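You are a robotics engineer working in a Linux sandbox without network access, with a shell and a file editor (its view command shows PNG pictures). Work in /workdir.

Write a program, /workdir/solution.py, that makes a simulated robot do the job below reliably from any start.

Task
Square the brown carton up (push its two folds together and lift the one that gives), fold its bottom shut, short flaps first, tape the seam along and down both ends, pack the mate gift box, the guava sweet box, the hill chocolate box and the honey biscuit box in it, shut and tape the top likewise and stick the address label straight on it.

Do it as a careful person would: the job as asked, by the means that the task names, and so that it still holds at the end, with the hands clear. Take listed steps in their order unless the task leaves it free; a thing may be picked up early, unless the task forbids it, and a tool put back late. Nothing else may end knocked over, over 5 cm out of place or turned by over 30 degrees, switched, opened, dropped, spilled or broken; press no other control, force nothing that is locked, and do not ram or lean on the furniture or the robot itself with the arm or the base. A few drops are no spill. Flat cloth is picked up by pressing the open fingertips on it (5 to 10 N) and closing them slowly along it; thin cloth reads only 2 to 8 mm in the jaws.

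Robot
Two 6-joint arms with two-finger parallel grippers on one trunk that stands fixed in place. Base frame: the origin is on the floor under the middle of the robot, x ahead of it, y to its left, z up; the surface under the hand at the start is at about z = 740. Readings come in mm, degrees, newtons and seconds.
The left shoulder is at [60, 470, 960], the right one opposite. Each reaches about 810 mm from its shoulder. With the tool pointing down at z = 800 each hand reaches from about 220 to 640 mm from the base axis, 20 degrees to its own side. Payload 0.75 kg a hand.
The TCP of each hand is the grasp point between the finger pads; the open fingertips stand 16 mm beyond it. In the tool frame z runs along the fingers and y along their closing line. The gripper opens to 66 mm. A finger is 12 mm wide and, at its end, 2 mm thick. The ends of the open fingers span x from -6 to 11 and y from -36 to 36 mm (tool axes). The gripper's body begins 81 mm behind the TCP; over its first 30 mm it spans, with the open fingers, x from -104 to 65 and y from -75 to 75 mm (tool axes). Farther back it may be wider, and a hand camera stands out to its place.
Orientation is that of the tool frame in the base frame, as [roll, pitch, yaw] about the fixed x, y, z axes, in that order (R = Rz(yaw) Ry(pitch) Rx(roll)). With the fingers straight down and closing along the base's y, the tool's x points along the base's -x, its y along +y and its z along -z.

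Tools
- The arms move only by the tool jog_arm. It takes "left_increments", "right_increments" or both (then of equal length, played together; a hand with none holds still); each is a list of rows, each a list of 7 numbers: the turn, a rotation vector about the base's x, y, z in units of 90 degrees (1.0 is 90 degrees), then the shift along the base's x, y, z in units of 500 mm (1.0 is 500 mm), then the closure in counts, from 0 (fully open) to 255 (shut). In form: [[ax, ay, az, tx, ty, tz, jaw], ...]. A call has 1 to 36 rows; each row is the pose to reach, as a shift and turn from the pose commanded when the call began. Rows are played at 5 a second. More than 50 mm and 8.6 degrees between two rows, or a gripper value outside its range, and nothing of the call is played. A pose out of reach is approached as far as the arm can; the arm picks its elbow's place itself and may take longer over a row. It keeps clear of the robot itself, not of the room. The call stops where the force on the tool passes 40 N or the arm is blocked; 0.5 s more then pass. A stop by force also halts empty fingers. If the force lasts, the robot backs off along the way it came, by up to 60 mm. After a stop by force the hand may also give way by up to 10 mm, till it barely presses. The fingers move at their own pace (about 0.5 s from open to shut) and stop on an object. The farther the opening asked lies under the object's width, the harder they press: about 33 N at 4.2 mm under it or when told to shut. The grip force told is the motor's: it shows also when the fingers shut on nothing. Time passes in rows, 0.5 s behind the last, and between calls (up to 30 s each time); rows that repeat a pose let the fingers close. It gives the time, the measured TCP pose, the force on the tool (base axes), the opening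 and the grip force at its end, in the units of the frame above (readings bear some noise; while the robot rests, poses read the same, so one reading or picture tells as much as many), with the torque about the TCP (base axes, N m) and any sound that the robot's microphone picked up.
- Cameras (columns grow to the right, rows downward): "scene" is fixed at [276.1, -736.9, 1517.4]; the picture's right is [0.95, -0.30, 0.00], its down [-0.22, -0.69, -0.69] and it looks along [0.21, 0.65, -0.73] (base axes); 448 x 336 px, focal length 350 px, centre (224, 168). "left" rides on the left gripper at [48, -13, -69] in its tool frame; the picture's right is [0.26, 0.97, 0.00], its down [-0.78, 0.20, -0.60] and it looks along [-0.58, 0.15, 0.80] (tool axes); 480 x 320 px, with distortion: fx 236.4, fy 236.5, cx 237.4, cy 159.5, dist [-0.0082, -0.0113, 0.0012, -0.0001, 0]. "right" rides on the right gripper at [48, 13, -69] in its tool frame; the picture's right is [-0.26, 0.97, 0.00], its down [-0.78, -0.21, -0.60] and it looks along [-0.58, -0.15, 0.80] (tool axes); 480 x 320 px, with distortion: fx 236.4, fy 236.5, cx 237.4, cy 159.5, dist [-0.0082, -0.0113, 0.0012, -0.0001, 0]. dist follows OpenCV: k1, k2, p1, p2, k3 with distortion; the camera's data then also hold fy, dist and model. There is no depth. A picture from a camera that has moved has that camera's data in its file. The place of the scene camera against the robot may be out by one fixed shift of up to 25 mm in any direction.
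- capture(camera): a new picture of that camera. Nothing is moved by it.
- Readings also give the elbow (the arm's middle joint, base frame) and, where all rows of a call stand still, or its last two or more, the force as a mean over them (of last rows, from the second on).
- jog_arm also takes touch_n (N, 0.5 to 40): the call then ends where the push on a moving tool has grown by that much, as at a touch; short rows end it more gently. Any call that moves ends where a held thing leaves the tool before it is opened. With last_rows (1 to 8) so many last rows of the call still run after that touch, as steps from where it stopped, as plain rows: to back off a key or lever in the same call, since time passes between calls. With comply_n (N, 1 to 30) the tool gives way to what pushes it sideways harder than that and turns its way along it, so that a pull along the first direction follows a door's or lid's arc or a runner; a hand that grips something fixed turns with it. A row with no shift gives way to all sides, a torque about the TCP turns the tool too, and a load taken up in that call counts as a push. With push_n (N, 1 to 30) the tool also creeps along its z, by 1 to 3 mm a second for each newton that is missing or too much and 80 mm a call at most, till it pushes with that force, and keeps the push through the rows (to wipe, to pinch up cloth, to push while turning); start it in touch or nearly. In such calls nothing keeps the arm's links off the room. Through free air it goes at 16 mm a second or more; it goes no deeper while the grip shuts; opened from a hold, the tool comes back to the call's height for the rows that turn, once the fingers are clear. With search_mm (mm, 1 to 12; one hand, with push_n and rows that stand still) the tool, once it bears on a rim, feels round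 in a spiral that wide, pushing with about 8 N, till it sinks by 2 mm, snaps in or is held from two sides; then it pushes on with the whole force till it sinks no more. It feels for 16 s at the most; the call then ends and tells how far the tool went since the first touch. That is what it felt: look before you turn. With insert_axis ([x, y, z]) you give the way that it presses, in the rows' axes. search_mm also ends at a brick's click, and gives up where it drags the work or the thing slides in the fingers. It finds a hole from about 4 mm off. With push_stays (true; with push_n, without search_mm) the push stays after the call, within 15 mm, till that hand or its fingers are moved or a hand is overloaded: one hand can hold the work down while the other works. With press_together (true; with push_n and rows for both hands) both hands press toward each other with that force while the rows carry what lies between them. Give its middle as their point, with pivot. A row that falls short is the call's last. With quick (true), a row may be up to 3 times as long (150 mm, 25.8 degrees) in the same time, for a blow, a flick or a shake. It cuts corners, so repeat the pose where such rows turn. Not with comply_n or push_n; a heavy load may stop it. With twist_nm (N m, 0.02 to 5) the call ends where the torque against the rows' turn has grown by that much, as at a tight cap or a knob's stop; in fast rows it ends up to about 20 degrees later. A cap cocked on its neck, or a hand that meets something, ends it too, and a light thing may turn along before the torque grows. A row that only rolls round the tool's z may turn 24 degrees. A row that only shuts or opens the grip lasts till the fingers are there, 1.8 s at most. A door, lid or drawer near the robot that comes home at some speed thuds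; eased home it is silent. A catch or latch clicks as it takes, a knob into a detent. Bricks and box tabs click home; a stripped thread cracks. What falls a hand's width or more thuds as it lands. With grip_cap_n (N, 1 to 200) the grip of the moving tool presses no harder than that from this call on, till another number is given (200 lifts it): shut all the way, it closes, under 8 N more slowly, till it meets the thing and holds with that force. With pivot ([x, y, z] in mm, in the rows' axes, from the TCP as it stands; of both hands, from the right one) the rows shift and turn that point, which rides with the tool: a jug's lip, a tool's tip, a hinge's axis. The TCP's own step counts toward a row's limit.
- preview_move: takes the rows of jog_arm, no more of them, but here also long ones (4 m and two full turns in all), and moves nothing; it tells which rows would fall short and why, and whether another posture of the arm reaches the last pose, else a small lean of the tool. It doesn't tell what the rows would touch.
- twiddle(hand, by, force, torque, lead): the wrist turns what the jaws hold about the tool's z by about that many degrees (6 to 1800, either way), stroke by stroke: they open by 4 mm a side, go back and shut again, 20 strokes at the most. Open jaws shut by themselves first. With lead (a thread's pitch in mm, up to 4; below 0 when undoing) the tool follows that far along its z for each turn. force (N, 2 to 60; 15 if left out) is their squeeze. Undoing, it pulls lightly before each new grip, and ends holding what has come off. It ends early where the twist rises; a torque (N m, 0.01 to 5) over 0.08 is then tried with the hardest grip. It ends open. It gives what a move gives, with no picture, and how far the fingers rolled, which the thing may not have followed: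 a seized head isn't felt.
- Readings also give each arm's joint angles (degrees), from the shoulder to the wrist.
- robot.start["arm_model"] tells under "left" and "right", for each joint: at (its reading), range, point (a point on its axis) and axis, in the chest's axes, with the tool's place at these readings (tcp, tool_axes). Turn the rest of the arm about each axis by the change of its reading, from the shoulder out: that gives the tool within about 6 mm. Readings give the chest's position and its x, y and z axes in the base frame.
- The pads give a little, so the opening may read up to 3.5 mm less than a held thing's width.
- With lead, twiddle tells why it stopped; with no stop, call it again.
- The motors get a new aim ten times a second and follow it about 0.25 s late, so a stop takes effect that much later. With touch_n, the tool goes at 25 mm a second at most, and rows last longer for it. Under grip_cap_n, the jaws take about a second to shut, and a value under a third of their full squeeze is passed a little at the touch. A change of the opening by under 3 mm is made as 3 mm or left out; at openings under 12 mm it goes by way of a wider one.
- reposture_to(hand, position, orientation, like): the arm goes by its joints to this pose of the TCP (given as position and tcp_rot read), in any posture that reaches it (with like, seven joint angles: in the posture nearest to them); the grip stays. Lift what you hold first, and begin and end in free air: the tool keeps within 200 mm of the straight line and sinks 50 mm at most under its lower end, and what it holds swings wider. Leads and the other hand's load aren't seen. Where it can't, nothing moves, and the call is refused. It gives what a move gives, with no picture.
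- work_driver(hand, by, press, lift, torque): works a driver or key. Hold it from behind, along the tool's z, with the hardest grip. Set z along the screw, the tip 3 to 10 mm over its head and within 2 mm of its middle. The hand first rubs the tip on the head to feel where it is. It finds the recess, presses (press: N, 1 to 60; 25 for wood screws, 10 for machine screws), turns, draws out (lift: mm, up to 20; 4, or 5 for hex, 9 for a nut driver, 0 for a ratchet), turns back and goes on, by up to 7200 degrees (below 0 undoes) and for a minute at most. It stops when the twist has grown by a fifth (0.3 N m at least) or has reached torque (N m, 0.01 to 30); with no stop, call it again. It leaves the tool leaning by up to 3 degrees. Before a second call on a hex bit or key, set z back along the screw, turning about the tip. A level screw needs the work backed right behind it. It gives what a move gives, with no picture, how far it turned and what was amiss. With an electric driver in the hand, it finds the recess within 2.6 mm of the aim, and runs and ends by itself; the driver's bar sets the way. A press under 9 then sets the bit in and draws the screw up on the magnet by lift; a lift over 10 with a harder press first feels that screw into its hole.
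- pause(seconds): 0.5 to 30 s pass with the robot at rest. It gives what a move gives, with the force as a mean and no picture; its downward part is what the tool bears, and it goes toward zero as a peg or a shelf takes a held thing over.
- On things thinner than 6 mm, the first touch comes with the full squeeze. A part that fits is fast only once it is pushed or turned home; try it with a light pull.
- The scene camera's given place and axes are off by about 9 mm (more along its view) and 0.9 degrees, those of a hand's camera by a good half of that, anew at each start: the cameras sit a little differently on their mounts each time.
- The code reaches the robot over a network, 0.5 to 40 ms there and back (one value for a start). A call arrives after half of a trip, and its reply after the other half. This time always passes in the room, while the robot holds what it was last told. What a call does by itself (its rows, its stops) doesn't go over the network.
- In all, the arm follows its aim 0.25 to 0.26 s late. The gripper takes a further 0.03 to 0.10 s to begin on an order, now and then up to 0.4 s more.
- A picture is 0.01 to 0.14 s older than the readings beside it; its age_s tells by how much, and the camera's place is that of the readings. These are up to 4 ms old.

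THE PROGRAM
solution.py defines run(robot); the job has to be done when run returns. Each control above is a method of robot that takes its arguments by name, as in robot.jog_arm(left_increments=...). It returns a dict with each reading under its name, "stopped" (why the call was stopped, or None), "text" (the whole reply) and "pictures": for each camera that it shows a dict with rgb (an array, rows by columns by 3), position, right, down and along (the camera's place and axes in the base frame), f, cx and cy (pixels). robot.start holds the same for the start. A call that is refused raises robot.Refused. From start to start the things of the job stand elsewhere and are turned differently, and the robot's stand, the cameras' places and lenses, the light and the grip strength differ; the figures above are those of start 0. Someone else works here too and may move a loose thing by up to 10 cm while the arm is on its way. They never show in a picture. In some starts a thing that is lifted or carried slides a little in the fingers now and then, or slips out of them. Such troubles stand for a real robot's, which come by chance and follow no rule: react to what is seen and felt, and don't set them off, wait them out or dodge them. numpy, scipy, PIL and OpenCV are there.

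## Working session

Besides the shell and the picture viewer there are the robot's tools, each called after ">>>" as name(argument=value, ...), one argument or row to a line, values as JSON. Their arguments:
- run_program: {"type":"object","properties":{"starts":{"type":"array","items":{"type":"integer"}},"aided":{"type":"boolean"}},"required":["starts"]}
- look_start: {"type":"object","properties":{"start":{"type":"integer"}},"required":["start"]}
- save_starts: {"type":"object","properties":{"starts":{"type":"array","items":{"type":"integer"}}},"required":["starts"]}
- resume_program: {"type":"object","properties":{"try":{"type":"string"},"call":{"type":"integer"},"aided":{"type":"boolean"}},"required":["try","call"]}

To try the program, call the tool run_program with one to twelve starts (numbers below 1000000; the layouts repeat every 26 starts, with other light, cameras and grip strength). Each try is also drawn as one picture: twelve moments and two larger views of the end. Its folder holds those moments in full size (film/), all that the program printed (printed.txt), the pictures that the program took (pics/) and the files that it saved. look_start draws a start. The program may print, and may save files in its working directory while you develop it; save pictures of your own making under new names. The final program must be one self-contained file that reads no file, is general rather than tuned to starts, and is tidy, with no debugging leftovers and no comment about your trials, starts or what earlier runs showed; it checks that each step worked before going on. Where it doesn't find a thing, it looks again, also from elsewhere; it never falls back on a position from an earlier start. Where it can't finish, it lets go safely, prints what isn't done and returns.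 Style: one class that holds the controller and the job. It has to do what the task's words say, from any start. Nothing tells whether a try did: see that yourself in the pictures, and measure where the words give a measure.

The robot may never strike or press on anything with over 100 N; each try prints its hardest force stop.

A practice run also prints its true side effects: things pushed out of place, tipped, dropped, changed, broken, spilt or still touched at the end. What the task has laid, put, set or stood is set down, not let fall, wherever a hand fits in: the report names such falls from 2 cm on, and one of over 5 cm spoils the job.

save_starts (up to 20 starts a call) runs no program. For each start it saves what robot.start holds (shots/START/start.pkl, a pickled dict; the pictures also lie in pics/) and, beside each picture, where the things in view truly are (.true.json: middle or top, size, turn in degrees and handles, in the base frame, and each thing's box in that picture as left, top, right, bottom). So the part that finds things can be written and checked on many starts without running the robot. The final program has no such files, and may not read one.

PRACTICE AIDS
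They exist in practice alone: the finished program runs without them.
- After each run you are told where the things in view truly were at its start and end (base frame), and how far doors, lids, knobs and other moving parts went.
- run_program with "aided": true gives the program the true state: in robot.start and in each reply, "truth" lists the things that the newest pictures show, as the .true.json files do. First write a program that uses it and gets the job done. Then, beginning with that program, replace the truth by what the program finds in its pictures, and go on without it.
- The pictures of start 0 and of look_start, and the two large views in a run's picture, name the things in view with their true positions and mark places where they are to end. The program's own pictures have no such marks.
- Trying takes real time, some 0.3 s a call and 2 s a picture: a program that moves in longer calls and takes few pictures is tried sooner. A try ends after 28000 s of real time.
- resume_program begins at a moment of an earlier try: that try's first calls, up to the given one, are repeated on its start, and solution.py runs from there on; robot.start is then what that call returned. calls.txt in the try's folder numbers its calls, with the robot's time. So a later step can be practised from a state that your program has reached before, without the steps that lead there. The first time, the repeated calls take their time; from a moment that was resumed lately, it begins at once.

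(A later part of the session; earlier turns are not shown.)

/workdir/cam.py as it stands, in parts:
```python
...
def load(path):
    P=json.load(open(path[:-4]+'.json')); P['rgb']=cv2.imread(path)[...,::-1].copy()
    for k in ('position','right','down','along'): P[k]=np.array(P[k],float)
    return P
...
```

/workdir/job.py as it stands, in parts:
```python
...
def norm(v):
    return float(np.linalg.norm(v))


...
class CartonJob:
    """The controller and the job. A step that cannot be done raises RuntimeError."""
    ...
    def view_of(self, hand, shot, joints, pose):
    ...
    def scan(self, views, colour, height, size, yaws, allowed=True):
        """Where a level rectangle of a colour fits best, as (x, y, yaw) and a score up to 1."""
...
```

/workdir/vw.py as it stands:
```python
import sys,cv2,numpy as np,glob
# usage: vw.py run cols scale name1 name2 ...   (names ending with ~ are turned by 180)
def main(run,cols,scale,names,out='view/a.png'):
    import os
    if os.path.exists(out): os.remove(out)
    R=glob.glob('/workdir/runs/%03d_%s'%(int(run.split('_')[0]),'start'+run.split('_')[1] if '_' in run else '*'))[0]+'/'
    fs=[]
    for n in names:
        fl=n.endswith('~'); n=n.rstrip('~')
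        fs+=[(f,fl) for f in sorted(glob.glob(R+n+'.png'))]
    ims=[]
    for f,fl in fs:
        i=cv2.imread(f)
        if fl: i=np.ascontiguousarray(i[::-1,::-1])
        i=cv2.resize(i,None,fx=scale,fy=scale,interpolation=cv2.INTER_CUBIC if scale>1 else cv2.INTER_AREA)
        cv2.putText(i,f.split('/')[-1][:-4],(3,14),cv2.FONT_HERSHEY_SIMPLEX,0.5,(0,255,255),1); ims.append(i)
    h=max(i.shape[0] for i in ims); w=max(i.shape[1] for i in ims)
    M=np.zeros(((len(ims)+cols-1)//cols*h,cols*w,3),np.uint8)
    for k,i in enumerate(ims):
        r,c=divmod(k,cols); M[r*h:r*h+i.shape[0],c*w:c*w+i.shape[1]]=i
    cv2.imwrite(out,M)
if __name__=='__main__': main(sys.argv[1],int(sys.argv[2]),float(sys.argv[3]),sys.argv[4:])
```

```bash
cd /workdir; cat src/e_open.py src/f_flaps.py
```

```text
    # Opening the carton

    def overview(self):
        self.travel({h: [self.resting(h)] for h in HANDS})
        views = [self.look(h) for h in HANDS]
        self.see_boxes(views[:1])
        return views

    def find_card(self, views, shape, guesses, strides, spread):
        """Fits a model of the carton; looks again from higher up if the views do not bear it out."""
        for rise in (0, 50, 95):
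            if rise:
                self.travel({h: [shifted(self.resting(h), vec(-.3, -SIDE[h] * .5, 1) * rise)] for h in HANDS})
                views = [self.look(h) for h in HANDS]
            best = None, .5
            for guess, share in itertools.product(guesses, (1, 0)):
                start = self.cover(views, lambda v: shape(*v), guess, np.multiply(strides, share))
                values, _, agree = self.fit(views, lambda v: [('card', shape(*v))], start, spread, (10, 6, 4) if share else (24, 14, 8, 4))
                best = max(best, (values, agree), key=lambda fit: fit[1])
                if agree > .7:
                    break
            if best[0] is not None:
                return best[0]
        raise RuntimeError('the carton is not to be seen as it should be')

    def see_flat(self, views):
        """Finds the carton that lies flat or, after a try that failed, ajar."""
        if self.ajar:
            *place, self.ajar = self.find_card(views, tube_shape, [(*self.flat, self.ajar)], (8, 8, 2, 4), (30, 30, 10, 10))
        else:
            *place, _ = self.find_card(views, flat_shape, [(*self.flat, 0)], (8, 8, 2, 0), (30, 30, 10, 10))
        self.flat = vec(*place)

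    def see_tube(self, views, guesses):
        self.tube = self.find_card(views, tube_shape, guesses, (8, 8, 2, 4), (30, 30, 10, 20))
        corners = tube_shape(*self.tube).reshape(-1, 3)
        self.obstacles['carton'] = block((*corners.mean(0)[:2], TABLE), self.tube[2],
                                         (np.ptp(corners @ heading(self.tube[2])), 275, np.ptp(corners[:, 2])))

    def at_fold(self, hand, point, yaw, opening=OPEN, lean=17):
        """A hand that leans away from the flat carton, with its lower fingertip at a point."""
        out = heading(yaw) * SIDE[hand]
        return tips_at(point, leaning(-heading(yaw + 90), (out, lean)), opening, -SIDE[hand])

    def at_folds(self, x, y, yaw, heights=(TABLE, TABLE)):
        """Both hands with a fingertip just outside a fold."""
        return {LEFT: self.at_fold(LEFT, vec(x, y, heights[0]) - 14 * heading(yaw), yaw, 0, 42),
                RIGHT: self.at_fold(RIGHT, vec(x, y, heights[1]) + 424 * heading(yaw), yaw)}

    def flat_cost(self, x, y, yaw):
        """How ill a place of the flat carton suits the work on it."""
        fold, u, w = vec(x, y, TABLE + 5), heading(yaw), heading(yaw + 90)
        rim = np.array([fold + u * a + w * b + Z * max(z, -a) for a in range(-75, 421, 25) for b in range(-138, 139, 46) for z in (0, 70)])
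        blocks = self.blocks('table', 'carton', *BOXES)
        gaps = [clearance(rim, blocks) - 14] + [clearance(self.body(*hand), blocks) - 8 for hand in self.at_folds(x, y, yaw).items()]
        gaps += [x - 355, 435 - x, y + 112, 3 * (8 - abs(yaw + 90))]
        return (abs(x - 395) + abs(y + 10) + abs(yaw + 90)) / 10 - 4 * sum(min(0, gap) for gap in gaps)

    def flat_spot(self, yaw):
        return vec(*min(itertools.product(range(360, 500, 7), range(-105, 56, 10), [yaw]), key=lambda s: self.flat_cost(*s)))

    def on_flat(self, hand, place, distance, lean):
        """Shut fingers on the flat carton, at a distance from its left fold, leaning toward their shoulder."""
        point = vec(*place[:2], TABLE + 12) + heading(place[2]) * distance
        return tips_at(point, leaning(-X, (unit((SHOULDER[hand] - point) * (1, 1, 0)), lean)), 0)

    def drag_flat(self, holds, spot):
        """Slides the flat carton with a press that goes by each arm's reach, as it is stiffer near its shoulder."""
        def pose(hand, share, shift):
            return shifted(self.on_flat(hand, self.flat + (spot - self.flat) * share, *holds[hand]), shift)

        rise = 60 + 2 * HALF_WIDTH * sin(self.ajar)
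        self.travel({LEFT: [self.resting(LEFT)]} | {h: [pose(h, 0, rise * Z)] for h in holds})
        self.move({h: [pose(h, 0, 5 * Z)] for h in holds}, step=20, hold=1)
        self.feel_down(holds)
        press = {h: vec(-6, 0, self.tips(h)[2] - TABLE - 12 - norm((self.tips(h) - SHOULDER[h])[:2]) / 68) for h in holds}
        self.move({h: [pose(h, k, press[h]) for k in (0, .35, .7, 1.06)] for h in holds}, step=18, swing=4, hold=1)
        self.move({h: [shifted(self.pose(h), rise * Z, 0)] for h in holds})
        self.flat = spot

    def place_flat(self):
        """Brings the flat carton to where both hands reach its folds freely; only two hands can turn it."""
        for attempt in range(8):
            self.see_flat(self.overview())
            spot = self.flat_spot(-90)
            lean = next((a for a in range(10, 45, 3) if all(leeway(LEFT, shifted(self.on_flat(LEFT, place, 45, a), up * Z)) > 3
                                                            for place in (self.flat, spot) for up in (0, 70))), None)
            spot = spot if lean else self.flat_spot(self.flat[2])
            in_place = (self.flat_cost(*self.flat) < self.flat_cost(*spot) + 12 + 6 * attempt
                        or norm((spot - self.flat) * (1, 1, 3)) < 14 + 4 * attempt)
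            self.keep_free = self.body(LEFT, self.at_folds(*(self.flat if in_place else spot))[LEFT])
            if self.make_room():
                continue
            if in_place:
                return
            self.drag_flat({LEFT: (45, lean), RIGHT: (245, 10)} if lean else {RIGHT: (205, 0)}, spot)

    def pinch_folds(self, lift):
        """Sets a fingertip of each hand against a fold. Returns the carton's right foot, or None if that fails.

        The folds only give if they are pushed on the line between the two sheets, `lift` over the table."""
        def poses(*heights):
            return {h: [self.at_folds(*self.flat, z)[h] for z in heights] for h in HANDS}

        self.travel(poses((TABLE + 75,) * 2))
        before = self.flat
        self.see_flat([self.look(h) for h in HANDS])
        u = heading(self.flat[2])
        if abs((self.flat - before)[:2] @ u[:2]) > 11 or norm(self.flat - before) > 35:
            return None
        self.move(poses((TABLE + 22,) * 2, (TABLE + 4,) * 2), step=18)
        self.feel_down(HANDS)
        floor = vec(*(self.tips(h, -SIDE[h])[2] for h in HANDS))
        if floor.max() < TABLE + 20:
            self.move(poses(floor + (-4, lift)))
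            self.settle([RIGHT], 1.5, 3)
            for push in (40, 10, 8, 8):
                self.go(RIGHT, shifted(self.goal[RIGHT], -push * u), step=10)
                if self.lag(RIGHT) @ -u > 12:
                    return vec(*self.tips(RIGHT, -1)[:2], floor[1] + 4) - 2 * HALF_WIDTH * u
        self.move({h: [shifted(self.pose(h), 70 * Z)] for h in HANDS})
        return None

    def on_wall(self, foot, *arc, opening=OPEN, on_top=False):
        """The right hand round the carton's right foot, through (angle, push, press, lean).

        Its outer fingertip follows the fold; with `on_top`, its inner one follows the upper wall."""
        u = heading(self.flat[2])
        foot = foot + on_top * (4 * Z - 46 * u)
        return [tips_at(foot + 2 * HALF_WIDTH * (u * cos(angle) + Z * sin(angle)) - push * u - press * Z,
                        leaning(np.cross(u, Z), (u, lean)), opening, 1 if on_top else -1) for angle, push, press, lean in arc]

    def swing_wall(self, foot, *arc, opening=OPEN, on_top=False, **options):
        return self.go(RIGHT, *self.on_wall(foot, *arc, opening=opening, on_top=on_top), **options)

    def raise_fold(self, foot):
        """Lifts the right fold, pushes till it gives and takes the walls upright. Returns the right foot, or None."""
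        u, stop, span = heading(self.flat[2]), self.tips(LEFT), norm(self.tips(RIGHT, -1) - self.tips(LEFT))
        self.swing_wall(foot, (2, 16, 0, 17), (9, 18, 0, 17), step=8)
        for push in (36, 48):
            stopped = self.swing_wall(foot, *((a, p, 0, 17) for a, p in ((9, push), (9, push), (10, push), (19, 30), (29, 22))), step=8, hold=1)
            if norm(self.tips(RIGHT, -1) - self.tips(LEFT)) < span - 7 and self.lag(RIGHT) @ -u > 5:
                self.swing_wall(foot, *((a, 10 - a / 10, 3, 17) for a in (36, 46, 56, 66, 76, 85)), opening=46, step=14)
                if norm(self.lag(RIGHT)) < 30:
                    return foot + ((self.tips(LEFT) - stop) @ u) * u
                break
            if stopped or self.lag(RIGHT) @ -u < 5:
                break
        self.swing_wall(foot, (28, -8, 0, 17), (2, -26, 0, 17), (2, -40, -80, 17), step=20)
        self.go(LEFT, shifted(self.goal[LEFT], 70 * Z - 30 * u))
        return None

    def raise_again(self):
        """Takes the walls of a carton that stands ajar upright, against the left hand. Returns the right foot."""
        u = heading(self.flat[2])
        foot = vec(*self.flat[:2], TABLE + 3) + 2 * HALF_LENGTH * u
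        over, down = (self.at_folds(*self.flat, (z, z))[LEFT] for z in (TABLE + 75, TABLE + 6))
        self.travel({LEFT: [over], RIGHT: self.on_wall(foot, (self.ajar, -24, -60, 17))})
        self.move({LEFT: [down], RIGHT: self.on_wall(foot, (self.ajar, -24, 10, 17))}, step=18)
        self.feel_down([LEFT])
        foot += ((self.tips(LEFT) - foot) @ u + 2 * HALF_LENGTH + 3) * u
        self.swing_wall(foot, *((a, 4, 10, 17) for a in np.linspace(self.ajar, 85, 7)), step=12)
        self.swing_wall(foot, (85, 4, 10, 17), opening=46)
        return foot

    def bend_walls(self, foot):
        """Takes the upright walls well over, as they spring back.

        First the inner fingertip holds the upper wall, so that the outer one can get behind the right wall.
        Its press also keeps the carton from sliding once the left hand has made way."""
        u = heading(self.flat[2])
        self.swing_wall(foot, (86, 2, 5, 8), (87, 2, 12, 1), (88, 2, 17, -6), opening=46, on_top=True, step=10, hold=1)
        press = 17 + np.clip(13 + self.lag(RIGHT)[2], -5, 7)
        self.swing_wall(foot, (89, 2, press, -4), (91, 2, press, 6), (94, 2, press, 18), on_top=True, step=10)
        self.go(LEFT, shifted(self.goal[LEFT], 60 * Z - 45 * u), shifted(self.goal[LEFT], 190 * Z - 150 * u), step=40)
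        self.swing_wall(foot, *((a, 4, press - up, 18) for a, up in ((101, 0), (110, 3), (119, 6), (127, 8), (135, 9), (135, 9))), on_top=True, step=15)
        self.obstacles['carton'] = block((*(foot - 90 * u)[:2], TABLE), self.flat[2], (320, 275, 172))
        self.swing_wall(foot, *((a, 0, press - up, 18) for a, up in ((122, 13), (108, 15), (94, 17), (80, 21), (68, 39), (68, 99))), on_top=True, step=20)

    def square_up(self):
        for lift in (10, 8, 12, 10, 7, 10):
            self.place_flat()
            foot = self.raise_again() if self.ajar else self.pinch_folds(lift)
            foot = foot if foot is None or self.ajar else self.raise_fold(foot)
            if foot is None:
                continue
            self.bend_walls(foot)
            left_foot = foot - 2 * HALF_LENGTH * heading(self.flat[2])
            self.see_tube(self.overview(), [(*left_foot[:2], self.flat[2], angle) for angle in (70, 35, 3)])
            if self.tube[3] > 55:
                return
            del self.obstacles['carton']
            self.flat, self.ajar = self.tube[:3], self.tube[3] * (self.tube[3] > 10)
        raise RuntimeError('the carton does not open')

    def hanging(self, hinge, yaw, tip, opening=0):
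        """The right hand on the long flap by which the opened carton is tipped upright."""
        axis, side, out = (turn(Z * yaw) @ turn(Y * tip)).T
        way = axis * cos(20) + side * sin(20)
        return hinge - 64 * axis - 10 * side, axes(way, np.cross(way, out)), opening

    def stand_up(self):
        """Takes the opened carton by its upper bottom flap and stands it bottom up."""
        for _ in range(3):
            x, y, yaw, angle = self.tube
            u, yaw = heading(yaw), yaw + 90
            wall = 2 * HALF_WIDTH * (u * cos(angle) + Z * sin(angle))
            hinge = vec(x, y, TABLE + 3) + HALF_LENGTH * u + wall - WALL / 2 * heading(yaw)
            self.travel({RIGHT: [backed(self.hanging(hinge + up * Z, yaw, 12, OPEN), 52) for up in (110, -12)]}, step=60)
            self.go(RIGHT, self.hanging(hinge - 6 * Z, yaw, 7, OPEN), step=20)
            self.go(RIGHT, self.hanging(hinge - 2 * Z, yaw, 4), hold=4)
            if self.holds(RIGHT, 4, 2.2):
                break
            self.go(RIGHT, *(backed(self.hanging(hinge + up * Z, yaw, 12, OPEN), 52) for up in (-12, 110)))
            self.see_tube(self.overview(), [self.tube])
        else:
            raise RuntimeError('the flap is not to be gripped')
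        to_middle = HALF_WIDTH * vec(-sin(angle), cos(angle), 0)
        start, end = vec(440, -135, 990) + to_middle, vec(*BOTTOM_SPOT[:2], 975)
        way = [self.hanging(vec(x, hinge[1] + (-135 - hinge[1]) * tip / 90, z), yaw * (1 - tip / 90), tip)
               for x, z, tip in ((hinge[0] - 5, 960, 10), (365, 1000, 35), (400, 1000, 65), (440, 990, 90))]
        for share in np.linspace(.125, 1, 8):
            yaw = (BOTTOM_SPOT[2] - 180) * share
            way.append(self.hanging(start + (end - start) * share - turn(Z * yaw) @ to_middle, yaw, 90))
        self.go(RIGHT, *way, shifted(way[-1], -30 * Z), step=24, swing=7.5, hold=3)
        self.settle([RIGHT], tries=1)
        self.go(RIGHT, shifted(way[-1], -51 * Z), step=8, hold=1)
        self.grip([RIGHT], 40)
        self.go(RIGHT, backed(self.goal[RIGHT], 70))
        self.note_carton(TABLE + 2 * FLAP + WALL - 86, (*BOTTOM_SPOT, angle - 90, 0, 0, 0, 0))
        self.see_carton(self.overview())

    # The flaps

    def note_carton(self, rim, values):
        """`values` are those of carton_shape: place, shear and the flaps' angles."""
        self.carton = SimpleNamespace(rim=rim, place=vec(*values[:3]), shear=values[3], flaps=vec(*values[4:]))
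        size = 2 * HALF_WIDTH + 6, 2 * HALF_LENGTH + 6 + 2 * HALF_WIDTH * abs(sin(values[3])), rim - TABLE + FLAP * cos(min(values[4:]))
        self.obstacles['carton'] = block((*values[:2], TABLE), values[2], size)

    def see_carton(self, views, *flaps):
        """Finds the standing carton, with its flaps near one of the given sets of angles, or as they were."""
        c = self.carton
        guesses = [(*c.place, c.shear, *angles) for angles in flaps or [c.flaps]]
        self.note_carton(c.rim, self.find_card(views, lambda *v: carton_shape(c.rim, *v), guesses,
                                               (8, 8, 2, 0, 0, 0, 0, 0), (30, 30, 10, 8, 8, 8, 8, 8)))

    def frame(self, place=None):
        """The middle of the carton's rim, and its axes along and across."""
        x, y, yaw = self.carton.place if place is None else place
        return vec(x, y, self.carton.rim), heading(yaw + 90), heading(yaw)

    def spot_near(self, spot):
        """A place for the standing carton, drawn back from `spot` as far as the label's feeder demands."""
        def cost(place):
            points = np.array([turn(Z * place[2]) @ vec(a, b, 0) for a in np.linspace(-89, 89, 9) for b in np.linspace(-124, 124, 11)])
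            gap = clearance(points + (*place[:2], TABLE + LABEL_HEIGHT), self.blocks('table', 'carton', *BOXES))
            return norm(place - spot) + 4 * max(0, 18 - gap)

        return min((vec(*spot) - (x, y, 0) for x in (0, 7, 14, 21) for y in (0, 10, 20)), key=cost)

    def push_back(self, spot):
        """If the standing carton has been shoved aside or turned, both hands bring it back in line with a spot."""
        c, along = self.carton, heading(spot[2] + 90)
        end, height = spot + along * ((c.place - spot) @ along), c.rim - 19
        if norm((end - c.place) * (1, 1, 2.5)) > 22:
            self.travel(self.at_walls((c.place, height + 40, 0, 32), gap=45))
            self.move(self.at_walls((c.place, height, 0, 32), gap=16), step=25)
            self.move(self.at_walls((c.place, height, 0, 32), (end, height, 0, 32), squeeze=2), step=12, swing=4, hold=1)
            self.move(self.at_walls((end, height, 0, 32), (end, height + 60, 0, 34), gap=45))
            self.note_carton(c.rim, (*end, c.shear, *c.flaps))
            self.see_carton(self.overview())

    def on_flap(self, hinge, out, angle, radius, tool, opening):
        """The outer fingertip on a flap that is folded in by an angle."""
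        point = hinge + radius * (Z * cos(angle) - out * sin(angle)) + 2 * (out * cos(angle) + Z * sin(angle))
        return tips_at(point, tool, opening, np.sign(tool[:, 1] @ out))

    def on_short_flap(self, hand, angle, opening, place=None, shear=0, lean=17, radius=None):
        """The left hand works the near short flap and the right hand the far one."""
        middle, along, across = self.frame(place)
        end, across = -SIDE[hand], turn(Z * shear) @ across
        out = end * np.cross(Z, across)
        tool = leaning(end * across, (end * across, lean - min(angle, 84) / 12), (out, min(angle / 2, 45)))
        hinge = middle + end * HALF_LENGTH * along - 4 * Z - 12 * across
        return self.on_flap(hinge, out, angle, radius or 66 - min(angle, 100) / 10, tool, opening)

    def fold_short_flaps(self, spot):
        """Squares the carton by its short flaps and folds them in; the hands stay on them."""
        for _ in range(3):
            c = self.carton
            pinch = {h: next(p for p in (self.on_short_flap(h, 0, 4, None, c.shear, lean) for lean in range(17, 42, 3))
                             if leeway(h, backed(p, 45)) > 3) for h in HANDS}
            self.travel({h: [backed(pinch[h], 48, OPEN)] for h in HANDS})
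            self.move({h: [shifted(pinch[h], 0, OPEN)] for h in HANDS}, step=20)
            self.grip(HANDS, 0)
            if all(self.holds(h, 4, 2.2) for h in HANDS):
                break
            self.move({h: [shifted(pinch[h], 0, OPEN), backed(pinch[h], 48, OPEN)] for h in HANDS})
            self.see_carton(self.overview())
        else:
            raise RuntimeError('the short flaps are not to be gripped')
        self.move({h: [shifted(self.on_short_flap(h, 0, 4, c.place + (spot - c.place) * k, c.shear + (2 - c.shear) * k), 0, 0)
                       for k in (.25, .5, .75, 1)] for h in HANDS}, step=15, swing=4, hold=1)
        self.note_carton(c.rim, (*spot, 0, 0, 0, 0, 0))
        self.wipe_short_flaps(0)
        self.carton.place += self.frame()[1] * c.shear / 4  # it creeps as the flaps take its shear out

    def wipe_short_flaps(self, start):
        wipe = (8, 12), (16, 18), (24, 24), (34, 30), (46, 36), (60, 40), (75, 36), (90, 28), (100, 20)
        if not self.follow({h: [self.on_short_flap(h, *w) for w in wipe if w[0] > start] for h in HANDS}):
            raise RuntimeError('the short flaps do not fold')

    def wedged(self, distance, up, lean, opening):
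        """The right hand over the seam, by its far fingertip."""
        middle, along, across = self.frame()
        tool = leaning(-across, (-across, 13), (-along, lean))
        return tips_at(middle + distance * along + up * Z, tool, opening, np.sign(tool[:, 1] @ -along))

    def on_long_flap(self, hand, *way):
        """The side of the shut fingers on a long flap's edge, through (angle, press).

        A push on the flap's face would slide the carton. The left hand works the back flap."""
        middle, along, across = self.frame()
        out, (distance, slant), poses = -SIDE[hand] * across, {LEFT: (95, 27), RIGHT: (-10, 0)}[hand], []
        for angle, press in way:
            angle = max(angle, self.carton.flaps[2 + HANDS.index(hand)])
            tool = leaning(out, (out, np.interp(angle, (20, 90), (83, 55))), (along, slant))
            edge = middle + distance * along + (HALF_WIDTH + 1 - FLAP * sin(angle)) * out + FLAP * cos(angle) * Z
            poses.append((edge - press * Z - tool @ vec(12, 0, 1), tool, 0))
        return poses

    def trap_short_flaps(self):
        """Holds both short flaps down with the outsides of the right fingers until the back flap lies over them.

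        Returns False if the back flap meets a short one that has sprung up, or if the fingers slip off its edge."""
        self.drop_lead(*HANDS)
        wedge = (-62, -14, 38, 20), (-48, -16, 26, 24), (-34, -21, 16, 40), (-28, -27, 7, OPEN)
        self.move({LEFT: [self.on_short_flap(LEFT, 104, 0, radius=r) for r in (50, 46, 46, 46)],
                   RIGHT: [self.wedged(*a) for a in wedge]}, step=12)
        self.settle([RIGHT], tries=1)
        self.go(LEFT, shifted(self.on_short_flap(LEFT, 80, 0, radius=46), 40 * Z + 25 * self.frame()[1]),
                *self.on_long_flap(LEFT, (50, -75), (0, -22)), swing=8)
        for way in ((0, 22), (15, 22), (30, 20), (45, 17)), ((57, 15),):
            if self.go(LEFT, *self.on_long_flap(LEFT, *way), step=10) or self.lag(LEFT)[2] < -34 or self.lag(LEFT) @ self.frame()[2] < -8:
                self.move({LEFT: self.on_long_flap(LEFT, (30, -40)), RIGHT: [self.wedged(-20, 110, 0, 20)]}, step=20)
                return False
        self.go(RIGHT, self.wedged(-20, -27, 3, 40), self.wedged(-10, 70, 0, 20), *self.on_long_flap(RIGHT, (45, -70), (0, -22)), swing=8)
        return True

    def fold_long_flaps(self, spot):
        """Creases each long flap flat; they spring half way back, and keep the short ones down."""
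        begin = (0, -10), (0, 5), (0, 22), (10, 22), (20, 22), (30, 20), (45, 17)
        finish = (70, 14), (82, 14), (92, 18), (92, 18), (72, 0), (52, -8), (45, -45)
        standing = HANDS
        for attempt in range(4):
            if len(standing) == 2 and attempt:
                self.travel({h: [shifted(self.on_short_flap(h, 30, 24, lean=24), 32 * Z)] for h in HANDS})
                self.wipe_short_flaps(20)
            if len(standing) == 1:
                hand, = standing
                self.travel({hand: self.on_long_flap(hand, (0, -45))})
                self.go(hand, *self.on_long_flap(hand, *begin, (57, 15), *finish), step=12)
            elif self.trap_short_flaps():
                self.move({LEFT: self.on_long_flap(LEFT, *finish), RIGHT: self.on_long_flap(RIGHT, *begin)}, step=12)
                self.go(RIGHT, *self.on_long_flap(RIGHT, (57, 15), *finish), step=12)
            self.carton.shear = 0
            self.see_carton(self.overview(), (88, 88, 50, 50), (55, 55, 0, 0), (88, 88, 50, 0), (88, 88, 0, 50))
            self.push_back(spot)
            standing = [hand for hand, angle in zip(HANDS, self.carton.flaps[2:]) if angle < 30]
            if not standing:
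                return
        raise RuntimeError('the long flaps do not fold')
```

```bash
cd /workdir; python3 vw.py 106_53 3 0.7 f366 f368 f370 f372 f374 f376; python3 - <<'E'
import pickle
for n in (366,368,372):
    v=pickle.load(open(f'/workdir/runs/106_start53/v{n}.pkl','rb')); print(v['truth'].get('red tape gun'))
E
```

```text
{'name': 'red tape gun', 'centre': [358.0, -577.0, 789.0], 'size': [307.0, 125.0, 58.0], 'yaw': 76.0, 'tilt': 90, 'foot_top_z': [676.0, 903.0], 'handles': [[336.0, -668.0, 772.0]]}
{'name': 'red tape gun', 'centre': [358.0, -577.0, 789.0], 'size': [307.0, 125.0, 58.0], 'yaw': 76.0, 'tilt': 90, 'foot_top_z': [676.0, 903.0], 'handles': [[336.0, -668.0, 772.0]]}
{'name': 'red tape gun', 'centre': [358.0, -577.0, 789.0], 'size': [307.0, 125.0, 58.0], 'yaw': 76.0, 'tilt': 90, 'foot_top_z': [676.0, 903.0], 'handles': [[336.0, -668.0, 772.0]]}
```

View /workdir/view/a.png

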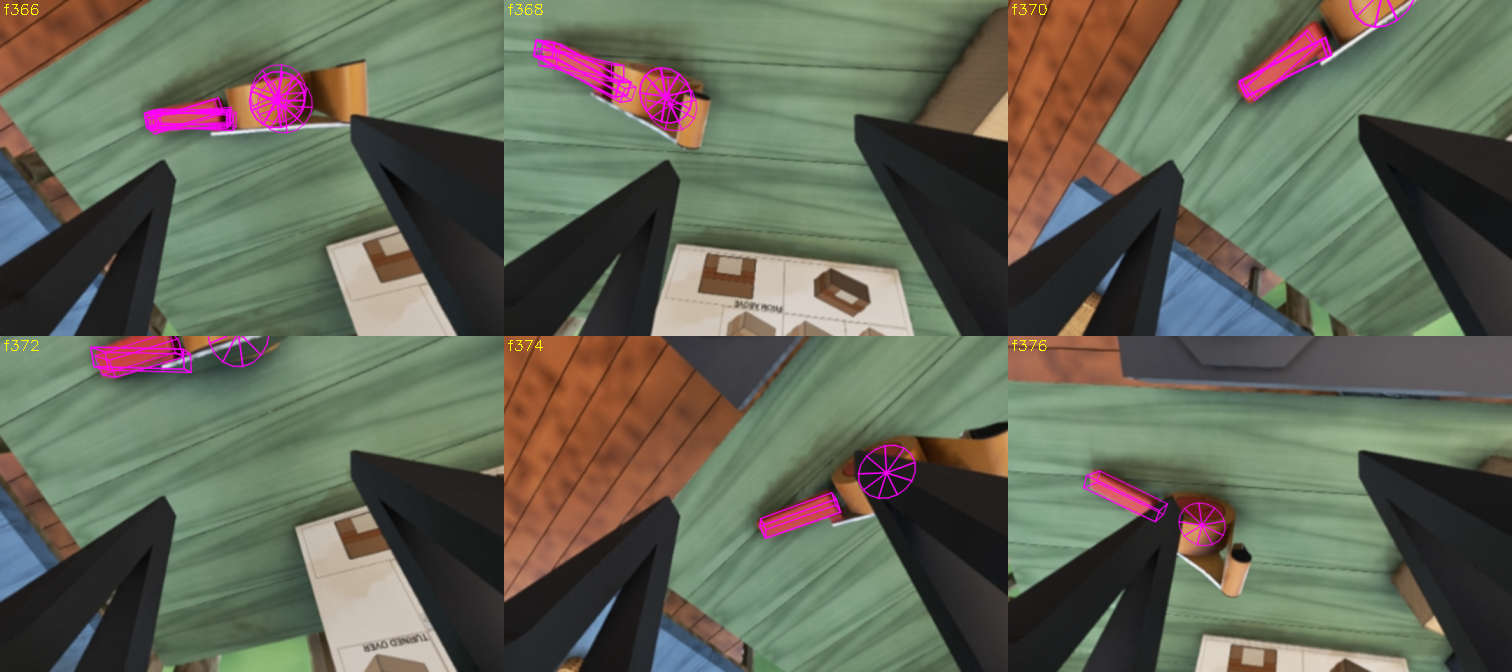

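```bash
cd /workdir; for r in 27 53 45 54 57 61 62 65 66 67 69 70; do echo == $r; grep -E 'drag_flat' runs/106_start$r/log.txt | grep '^#' | sed -E 's/q \[[^]]*\]//g; s/^(#[0-9]+) t[0-9]+ [^ ]*(drag_flat[^ ]*)/\1 \2/' | cut -c1-250 | head -9; done 2>/dev/null | head -70
```

```text
== 27
#46 drag_flat:1102>travel:532 rows 8 | l tips [ 338.2 -111.2  811. ] lag [2.5 0.7 1. ] F [-5.6 11.5  1.7] w 0.0  | r tips [ 311.  -310.2  811.3] lag [1.  1.7 0.6] F [1.7 0.3 2.8] w 0.0  
#47 drag_flat:1103 rows 4 | l tips [ 338.  -111.   756.1] lag [2.7 0.5 0.9] F [ 0.9 -0.5  2.5] w 0.0  | r tips [ 311.  -310.2  757.7] lag [ 1.1  1.6 -0.7] F [-0.6 -2.7 12.2] w 0.0  
#48 drag_flat:1104>feel_down:473 rows 2 | l tips [ 337.9 -110.7  752.2] lag [2.8 0.2 0.8] F [-2.2  5.1  4.7] w 0.0  | r tips [ 311.3 -310.   757.7] lag [ 0.8  1.5 -4.8] F [-8.6 -7.3 31.5] w 0.0  
#49 drag_flat:1104>feel_down:473 rows 2 | l tips [ 338.3 -111.5  751.9] lag [ 2.4  1.  -2.9] F [-4.9 13.1  7.9] w 0.0  
#50 drag_flat:1106 rows 8 | l tips [ 343.3 -108.9  756.3] lag [ 0. -0. -0.] F [-4.7 10.8  2.1] w 0.0  | r tips [ 316.9 -306.   758.2] lag [-0. -0.  0.] F [ 5.7  3.5 -1.8] w 0.0  ['stopped in row 4 (right hand): the force on the tool passed its limit 
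#51 drag_flat:1107 rows 3 | l tips [ 340.5 -109.2  808. ] lag [2.6 0.3 8.2] F [ 1.3 -0.9 -4.1] w 0.0  | r tips [ 312.4 -308.3  816.7] lag [4.3 2.2 1.4] F [ 0.1 -0.2 -3.7] w 0.0  
#55 drag_flat:1102>travel:532 rows 8 | l tips [ 342.3 -106.7  814.4] lag [ 4.3  1.9 -2.4] F [-5.4 11.4  1.3] w 0.0  | r tips [ 315.8 -304.1  812.7] lag [ 1.9  1.4 -0.7] F [0.9 0.1 2.7] w 0.0  
#56 drag_flat:1103 rows 4 | l tips [ 342.1 -105.7  758.5] lag [ 4.5  1.  -1.5] F [-1.3  1.4  2.5] w 0.0  | r tips [ 317.1 -304.5  758.3] lag [ 0.6  1.7 -1.3] F [-0.4 -1.3  8.1] w 0.0  
#57 drag_flat:1104>feel_down:473 rows 2 | l tips [ 342.  -105.3  753.9] lag [ 4.6  0.6 -0.9] F [-1.5  2.4  3.8] w 0.0  | r tips [ 317.5 -304.5  757.9] lag [ 0.3  1.8 -4.9] F [-4.5 -5.5 28.8] w 0.0  
== 53
#48 drag_flat:1102>travel:532 rows 8 | l tips [ 342.  -107.1  810.8] lag [-1.1 -4.4  1.2] F [-5.7 11.2 -0.4] w 0.0  | r tips [ 309.6 -314.3  805.2] lag [2.2 4.8 6.8] F [ 1.4 -0.2  3.1] w 0.0  
#49 drag_flat:1103 rows 4 | l tips [ 342.8 -107.9  754.4] lag [-2.  -3.6  2.6] F [-1.3  4.7  3.4] w 0.0  | r tips [ 310.8 -312.4  757.4] lag [ 1.1  2.8 -0.4] F [-3.4 -3.1 24.5] w 0.0  
#50 drag_flat:1104>feel_down:473 rows 2 | l tips [ 343.6 -108.9  752.6] lag [-2.6 -2.7  0.4] F [1.3 0.  4.1] w 0.0  | r tips [ 311.3 -312.3  757.3] lag [ 0.7  2.7 -4.3] F [-8.3 -7.3 39. ] w 0.0  
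#51 drag_flat:1104>feel_down:473 rows 2 | l tips [ 343.8 -108.8  752.3] lag [-2.8 -2.8 -3.4] F [-1.8  6.5  7.3] w 0.0  
#52 drag_flat:1106 rows 8 | l tips [ 346.2 -107.2  756.6] lag [0. 0. 0.] F [-5.  11.   2.8] w 0.0  | r tips [ 318.7 -306.6  757.9] lag [-0. -0. -0.] F [ 4.3  2.7 -1.1] w 0.0  ['stopped in row 4 (right hand): the force on the tool passed its limit at 
#53 drag_flat:1107 rows 3 | l tips [ 343.7 -106.9  805.6] lag [ 2.4 -0.1 10.9] F [ 0.4 -1.  -4.1] w 0.0  | r tips [ 312.6 -310.4  816. ] lag [5.8 3.8 1.9] F [-1.  -0.3 -5.2] w 0.0  
#57 drag_flat:1102>travel:532 rows 8 | l tips [ 342.7 -107.1  821.7] lag [ 7.4  1.7 -9.7] F [-5.8 11.2  1.5] w 0.0  | r tips [ 325.5 -302.7  813.7] lag [-5.1 -0.5 -1.7] F [2.1 0.  2.5] w 0.0  
#58 drag_flat:1103 rows 4 | l tips [ 343.  -105.9  762.2] lag [ 7.1  0.5 -5.2] F [-2.   2.6  2.4] w 0.0  | r tips [ 325.1 -301.2  758.6] lag [-4.6 -2.  -1.6] F [2.3 0.3 3.1] w 0.0  
#59 drag_flat:1104>feel_down:473 rows 2 | l tips [ 343.5 -106.5  760.2] lag [ 6.7  1.1 -7.2] F [ 0.1 -0.8  1.9] w 0.0  | r tips [ 325.1 -301.1  757.8] lag [-4.5 -2.2 -4.8] F [-0.2 -3.2 13.6] w 0.0  
== 45
#78 drag_flat:1102>travel:532 rows 8 | l tips [ 374.  -153.4  809.5] lag [ 3.8 -1.6  2.5] F [-6.1 14.1  1.5] w 0.0  | r tips [ 461.5 -336.   813.9] lag [-0.2 -0.7 -1.9] F [ 0.4 -0.5  2.5] w 0.0  
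#79 drag_flat:1103 rows 4 | l tips [ 375.7 -155.   754.2] lag [ 2.2 -0.   2.8] F [-6.9 13.6  2.9] w 0.0  | r tips [ 461.2 -335.2  759.2] lag [ 0.1 -1.5 -2.3] F [1.  0.8 3.1] w 0.0  
#80 drag_flat:1104>feel_down:473 rows 2 | l tips [ 376.8 -156.2  753.7] lag [ 1.   1.2 -0.7] F [-6.9 14.1  5.2] w 0.0  | r tips [ 461.7 -335.1  756.8] lag [-0.4 -1.6 -3.8] F [-0.5 -0.9 12.4] w 0.0  
#81 drag_flat:1104>feel_down:473 rows 2 | r tips [ 462.9 -334.9  756.8] lag [-1.4 -1.8 -7.8] F [-5.  -3.3 19.6] w 0.0  
#82 drag_flat:1106 rows 11 | l tips [366.7 -53.  754.3] lag [  1.1   9.2 -10.4] F [ 2.7 -7.5  1.9] w 0.0  | r tips [ 371.3 -244.   758.5] lag [-8.4  0.8 -7.9] F [4.  0.4 1.9] w 0.0  
#83 drag_flat:1107 rows 3 | l tips [368.1 -52.2 810.1] lag [-1.4 -0.7  4.1] F [-0.4  1.6 -4.7] w 0.0  | r tips [ 370.  -243.7  817.2] lag [ 1.2 -0.2  1.4] F [-1.4  0.1 -3.4] w 0.0  
== 54
#58 drag_flat:1102>travel:532 rows 8 | l tips [ 320.7 -137.8  808. ] lag [ 1.  -3.8  4. ] F [-5.3 10.2  1.5] w 0.0  | r tips [ 425.3 -309.5  809.3] lag [ 3.5 -1.1  2.7] F [-0.2 -0.1  2.4] w 0.0  
#59 drag_flat:1103 rows 4 | l tips [ 321.7 -137.3  754.2] lag [ 0.  -4.1  2.7] F [-2.9  8.3  5.1] w 0.0  | r tips [ 427.8 -309.1  758.8] lag [ 1.  -1.5 -1.8] F [-1.1  1.9 10.1] w 0.0  
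#60 drag_flat:1104>feel_down:473 rows 2 | l tips [ 322.6 -138.9  753.9] lag [-0.9 -2.6 -1. ] F [-4.5 12.5  7. ] w 0.0  | r tips [ 428.1 -309.1  758.6] lag [ 0.7 -1.5 -5.6] F [-6.1 -2.6 19.1] w 0.0  
#61 drag_flat:1106 rows 11 | l tips [384.4 -65.7 754.5] lag [  8.9  10.7 -10.3] F [ 3.1 -9.2  1.1] w 0.0  | r tips [ 396.1 -260.4  759.1] lag [-9.2  5.9 -6.4] F [ 0.7 -5.4  8.9] w 0.0  
#62 drag_flat:1107 rows 3 | l tips [384.1 -66.4 811.9] lag [0.2 0.8 2.6] F [ 0.1 -0.3 -4.2] w 0.0  | r tips [ 395.1 -263.4  817.4] lag [0.9 3.  1.7] F [-1.5  1.  -3.6] w 0.0  
#66 drag_flat:1102>travel:532 rows 7 | l tips [365.5 -80.2 813.5] lag [ 2.1 -1.2 -1.5] F [-5.7 11.   0.7] w 0.0  | r tips [ 407.4 -277.9  811. ] lag [1.2 0.7 0.9] F [0.9 0.5 3.5] w 0.0  
#67 drag_flat:1103 rows 4 | l tips [366.5 -80.6 757.9] lag [ 1.1 -0.8 -0.9] F [ 0.  -0.6  1.6] w 0.0  | r tips [ 408.1 -276.6  758.9] lag [ 0.6 -0.6 -1.9] F [-0.9 -1.1 12.7] w 0.0  
#68 drag_flat:1104>feel_down:473 rows 2 | l tips [366.2 -79.9 753.8] lag [ 1.4 -1.4 -0.8] F [-3.4  6.1  5.4] w 0.0  | r tips [ 408.5 -276.4  758.7] lag [ 0.2 -0.8 -5.7] F [-5.5 -4.  22.3] w 0.0  
#69 drag_flat:1104>feel_down:473 rows 2 | l tips [366.6 -80.5 753.6] lag [ 1.  -0.9 -4.6] F [-4.1  8.7  8.4] w 0.0  
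== 57
== 61
#46 drag_flat:1102>travel:532 rows 8 | l tips [379.4 -98.1 810. ] lag [1.8 0.7 2. ] F [-7.1 12.   1.1] w 0.0  | r tips [ 428.9 -292.6  810. ] lag [-0.1  0.9  2. ] F [0.8 0.5 1.9] w 0.0  
#47 drag_flat:1103 rows 4 | l tips [378.5 -97.7 756. ] lag [2.7 0.2 1. ] F [-3.6  5.   3.2] w 0.0  | r tips [ 428.1 -293.5  759. ] lag [ 0.7  1.7 -2. ] F [-2.7 -1.  12.6] w 0.0  
#48 drag_flat:1104>feel_down:473 rows 2 | l tips [378.8 -98.1 755.5] lag [ 2.4  0.6 -2.5] F [-6.8 11.8  8.2] w 0.0  | r tips [ 428.5 -293.6  758.8] lag [ 0.3  1.8 -5.8] F [-6.8 -4.9 22.3] w 0.0  
#49 drag_flat:1106 rows 8 | l tips [356.3 -62.6 755.5] lag [-3.4  4.7 -9.4] F [ 4.7 -7.7  1.5] w 0.0  | r tips [ 359.  -259.9  759. ] lag [-8.9  2.3 -6.1] F [ 5.3 -0.8  5.1] w 0.0  
#50 drag_flat:1107 rows 3 | l tips [355.2 -63.1 812.6] lag [1.  0.5 2.9] F [ 2.4 -2.8 -3.4] w 0.0  | r tips [ 358.3 -260.   817. ] lag [0.6 0.1 1.9] F [-0.8 -0.8 -4.7] w 0.0  
== 62
#69 drag_flat:1102>travel:532 rows 8 | l tips [ 329.7 -106.3  811.8] lag [ 1.6 -2.6  0.2] F [-5.9 11.   0.5] w 0.0  | r tips [ 434.9 -280.2  813. ] lag [-3.1 -1.6 -1. ] F [ 1.2 -0.1  2.7] w 0.0  
#70 drag_flat:1103 rows 4 | l tips [ 330.5 -105.2  754.6] lag [ 0.9 -3.6  2.3] F [-2.9  7.6  1.7] w 0.0  | r tips [ 434.1 -280.3  758.4] lag [-2.3 -1.5 -1.4] F [ 0.2 -0.4  2.2] w 0.0  
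#71 drag_flat:1104>feel_down:473 rows 2 | l tips [ 330.5 -104.6  752.9] lag [ 0.9 -4.2  0. ] F [-5.8  9.9  4.8] w 0.0  | r tips [ 433.4 -280.2  754.2] lag [-1.6 -1.6 -1.2] F [ 0.7 -0.6  2.3] w 0.0  
#72 drag_flat:1104>feel_down:473 rows 2 | l tips [ 331.5 -106.5  752.7] lag [-0.1 -2.3 -3.7] F [-6.9 13.   8.2] w 0.0  | r tips [ 433.9 -280.1  753.7] lag [-2.1 -1.7 -4.7] F [-1.1 -2.5 11.9] w 0.0  
#73 drag_flat:1106 rows 8 | l tips [349.9 -65.3 753.4] lag [ 5.8  8.3 -9.9] F [ 3.1 -9.5  0.7] w 0.0  | r tips [ 360.1 -257.4  754.2] lag [-10.4   1.   -6.6] F [6.2 0.9 1.2] w 0.0  
#74 drag_flat:1107 rows 3 | l tips [352.5 -61.6 812.1] lag [-2.6 -3.6  1.3] F [ 0.2 -0.8 -2.9] w 0.0  | r tips [ 361.9 -256.4  813.5] lag [-1.8 -1.   0.7] F [-2.9  0.1 -4.5] w 0.0  
#78 drag_flat:1102>travel:532 rows 7 | l tips [340.2 -71.5 813. ] lag [ 3.9 -2.3 -1. ] F [-5.9 11.1  0.5] w 0.0  | r tips [ 397.5 -265.7  814.1] lag [-2.4 -1.4 -2.1] F [ 1.  -0.1  2.4] w 0.0  
#79 drag_flat:1103 rows 4 | l tips [340.5 -72.3 754. ] lag [ 3.5 -1.5  3. ] F [ 1.7 -3.1  0.2] w 0.0  | r tips [ 397.1 -265.3  757.8] lag [-1.9 -1.8 -0.8] F [1.1 0.1 2.5] w 0.0  
#80 drag_flat:1104>feel_down:473 rows 2 | l tips [340.2 -71.8 752.5] lag [ 3.9 -1.9  0.5] F [-1.1  0.8  4.4] w 0.0  | r tips [ 397.3 -265.4  754.1] lag [-2.1 -1.6 -1.1] F [ 0.9 -0.5  3.9] w 0.0  
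== 65
#28 drag_flat:1102>travel:532 rows 7 | l tips [414.    8.2 809.9] lag [0.7 1.  2. ] F [-6.7  9.   1. ] w 0.0  | r tips [ 411.4 -191.1  810.4] lag [1.9 0.3 1.6] F [ 0.9 -0.1  2.7] w 0.0  
#29 drag_flat:1103 rows 4 | l tips [414.6   8.8 755.7] lag [0.2 0.4 1.3] F [ 1.2 -0.5  2.9] w 0.0  | r tips [ 411.6 -190.9  755.2] lag [1.7 0.1 1.8] F [0.9 0.9 3.4] w 0.0  
#30 drag_flat:1104>feel_down:473 rows 2 | l tips [414.8   8.8 755.3] lag [ 0.   0.4 -2.3] F [-6.7  7.9  8.3] w 0.0  | r tips [ 411.8 -190.9  754.8] lag [ 1.5  0.  -1.8] F [-2.7 -3.5 11.1] w 0.0  
#31 drag_flat:1106 rows 8 | l tips [362.5  11.  755.2] lag [-11.5  -1.2  -8.4] F [ 6.1 -6.4  1.3] w 0.0  | r tips [ 361.2 -190.5  755. ] lag [-10.    0.8  -6.7] F [6.6 2.1 3.3] w 0.0  
#32 drag_flat:1107 rows 3 | l tips [360.9  10.9 813.4] lag [1.5 0.2 1.8] F [-0.6  0.5 -3.5] w 0.0  | r tips [ 360.3 -190.2  811.7] lag [ 0.9 -0.4  3.2] F [-0.1  0.8 -4.3] w 0.0  
== 66
#48 drag_flat:1102>travel:532 rows 8 | l tips [478.6 -94.9 807.3] lag [1.  0.8 4.7] F [-8.9 11.5  1.5] w 0.0  | r tips [ 396.9 -277.4  808.7] lag [-1.6  1.7  3.3] F [ 0.7 -0.9  2.7] w 0.0  
#49 drag_flat:1103 rows 4 | l tips [479.1 -95.5 758. ] lag [ 0.5  1.4 -1. ] F [-7.9 11.   5.2] w 0.0  | r tips [ 395.1 -277.   757.1] lag [ 0.3  1.4 -0.2] F [-0.9 -1.5  8.3] w 0.0  
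#50 drag_flat:1104>feel_down:473 rows 2 | l tips [480.1 -97.2 757.9] lag [-0.4  3.  -4.8] F [-7.3 11.7  6.6] w 0.0  | r tips [ 395.3 -276.9  756.9] lag [ 0.1  1.4 -4. ] F [-5.6 -4.3 19.3] w 0.0  
#51 drag_flat:1106 rows 11 | l tips [390.9 -16.9 757.5] lag [-6.6  1.4 -9.7] F [ 7.2 -4.9  1.2] w 0.0  | r tips [ 400.  -224.1  757.8] lag [-10.5   8.9  -6.5] F [-2.2 -9.8 14.7] w 0.0  
#52 drag_flat:1107 rows 3 | l tips [388.4 -15.6 811.9] lag [ 2.3 -1.2  5.4] F [-1.1 -1.2 -3.8] w 0.0  | r tips [ 397.7 -224.5  814.7] lag [2.1 0.3 3.2] F [ 0.1 -0.2 -3. ] w 0.0  
#56 drag_flat:1102>travel:532 rows 7 | l tips [425.  -20.9 811. ] lag [-0.2 -2.7  1. ] F [-8.  10.9  1.4] w 0.0  | r tips [ 398.9 -222.5  811.5] lag [-0.3  0.4  0.5] F [0.8 0.7 2. ] w 0.0  
#57 drag_flat:1103 rows 4 | l tips [425.3 -22.2 756.6] lag [-0.5 -1.5  0.4] F [ 1.3 -1.   2.9] w 0.0  | r tips [ 397.7 -222.7  757.5] lag [ 0.9  0.6 -0.5] F [-0.9 -2.   6. ] w 0.0  
#58 drag_flat:1104>feel_down:473 rows 2 | l tips [425.4 -22.1 755.6] lag [-0.5 -1.6 -2.5] F [-1.   2.9  5.7] w 0.0  | r tips [ 397.9 -222.6  757.1] lag [ 0.7  0.5 -4.1] F [-2.5 -3.5 17.2] w 0.0  
#59 drag_flat:1106 rows 5 | l tips [401.7 -16.8 755.9] lag [-14.2  -3.2  -9.3] F [ 8.  -7.9  1.7] w 0.0  | r tips [ 397.1 -220.7  757.9] lag [-8.1  1.1 -7. ] F [5.  0.7 5.4] w 0.0  
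```

```bash
cd /workdir; cat > t_up.py <<'E'
import sys,pickle,glob,types
from job import *
np.set_printoptions(precision=2,suppress=True)
run,ck,ns=sys.argv[1],int(sys.argv[2]),list(map(int,sys.argv[3:]))
R='/workdir/runs/%s_start%s/'%tuple(run.split('_'))
j=CartonJob.__new__(CartonJob); j.__dict__.update(pickle.load(open(R+'ck%02d.pkl'%ck,'rb'))[1])
views=[]
for n in ns:
    v=pickle.load(open(R+'v%03d.pkl'%n,'rb')); views.append(j.view_of(v['hand'],v['shot'],v['joints'],v['pose']))
    g=v['truth'].get('red tape gun')
    handle,s=j.scan(views,'red',42,(110,30),range(-90,90,6),j.tabletop&(j.cells[...,1]<0))
    near=np.linalg.norm(j.cells[...,:2]-handle[:2],axis=2)<170
    out=[(h,*j.scan(views,'orange',h,(80,46),[handle[2]],near)) for h in (60,80,95)]
    print(n,g and (g['centre'],g['yaw'],g['handles']),'handle',handle,'%.2f'%s,*['| %d %s %.2f'%o for o in out])
E
python3 t_up.py 106_53 11 366 368 370 372 374 376
```

```text
366 ([358.0, -577.0, 789.0], 76.0, [[336.0, -668.0, 772.0]]) handle [ 340. -660.   72.] 0.90 | 60 [ 380. -496.   72.] 0.79 | 80 [ 376. -500.   72.] 0.82 | 95 [ 376. -504.   72.] 0.82
368 ([358.0, -577.0, 789.0], 76.0, [[336.0, -668.0, 772.0]]) handle [ 336. -664.   72.] 0.86 | 60 [ 376. -524.   72.] 0.52 | 80 [ 376. -512.   72.] 0.58 | 95 [ 376. -504.   72.] 0.64
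370 ([358.0, -577.0, 789.0], 76.0, [[336.0, -668.0, 772.0]]) handle [ 340. -660.   72.] 0.88 | 60 [ 372. -516.   72.] 0.50 | 80 [ 376. -508.   72.] 0.58 | 95 [ 376. -504.   72.] 0.64
372 ([358.0, -577.0, 789.0], 76.0, [[336.0, -668.0, 772.0]]) handle [ 336. -664.   78.] 0.89 | 60 [ 176. -720.   78.] 0.50 | 80 [ 376. -504.   78.] 0.57 | 95 [ 376. -504.   78.] 0.63
374 ([358.0, -577.0, 789.0], 76.0, [[336.0, -668.0, 772.0]]) handle [ 336. -664.   72.] 0.88 | 60 [ 372. -516.   72.] 0.44 | 80 [ 372. -512.   72.] 0.54 | 95 [ 376. -504.   72.] 0.61
376 ([358.0, -577.0, 789.0], 76.0, [[336.0, -668.0, 772.0]]) handle [ 336. -664.   72.] 0.87 | 60 [ 372. -516.   72.] 0.38 | 80 [ 372. -512.   72.] 0.43 | 95 [ 372. -504.   72.] 0.46
```

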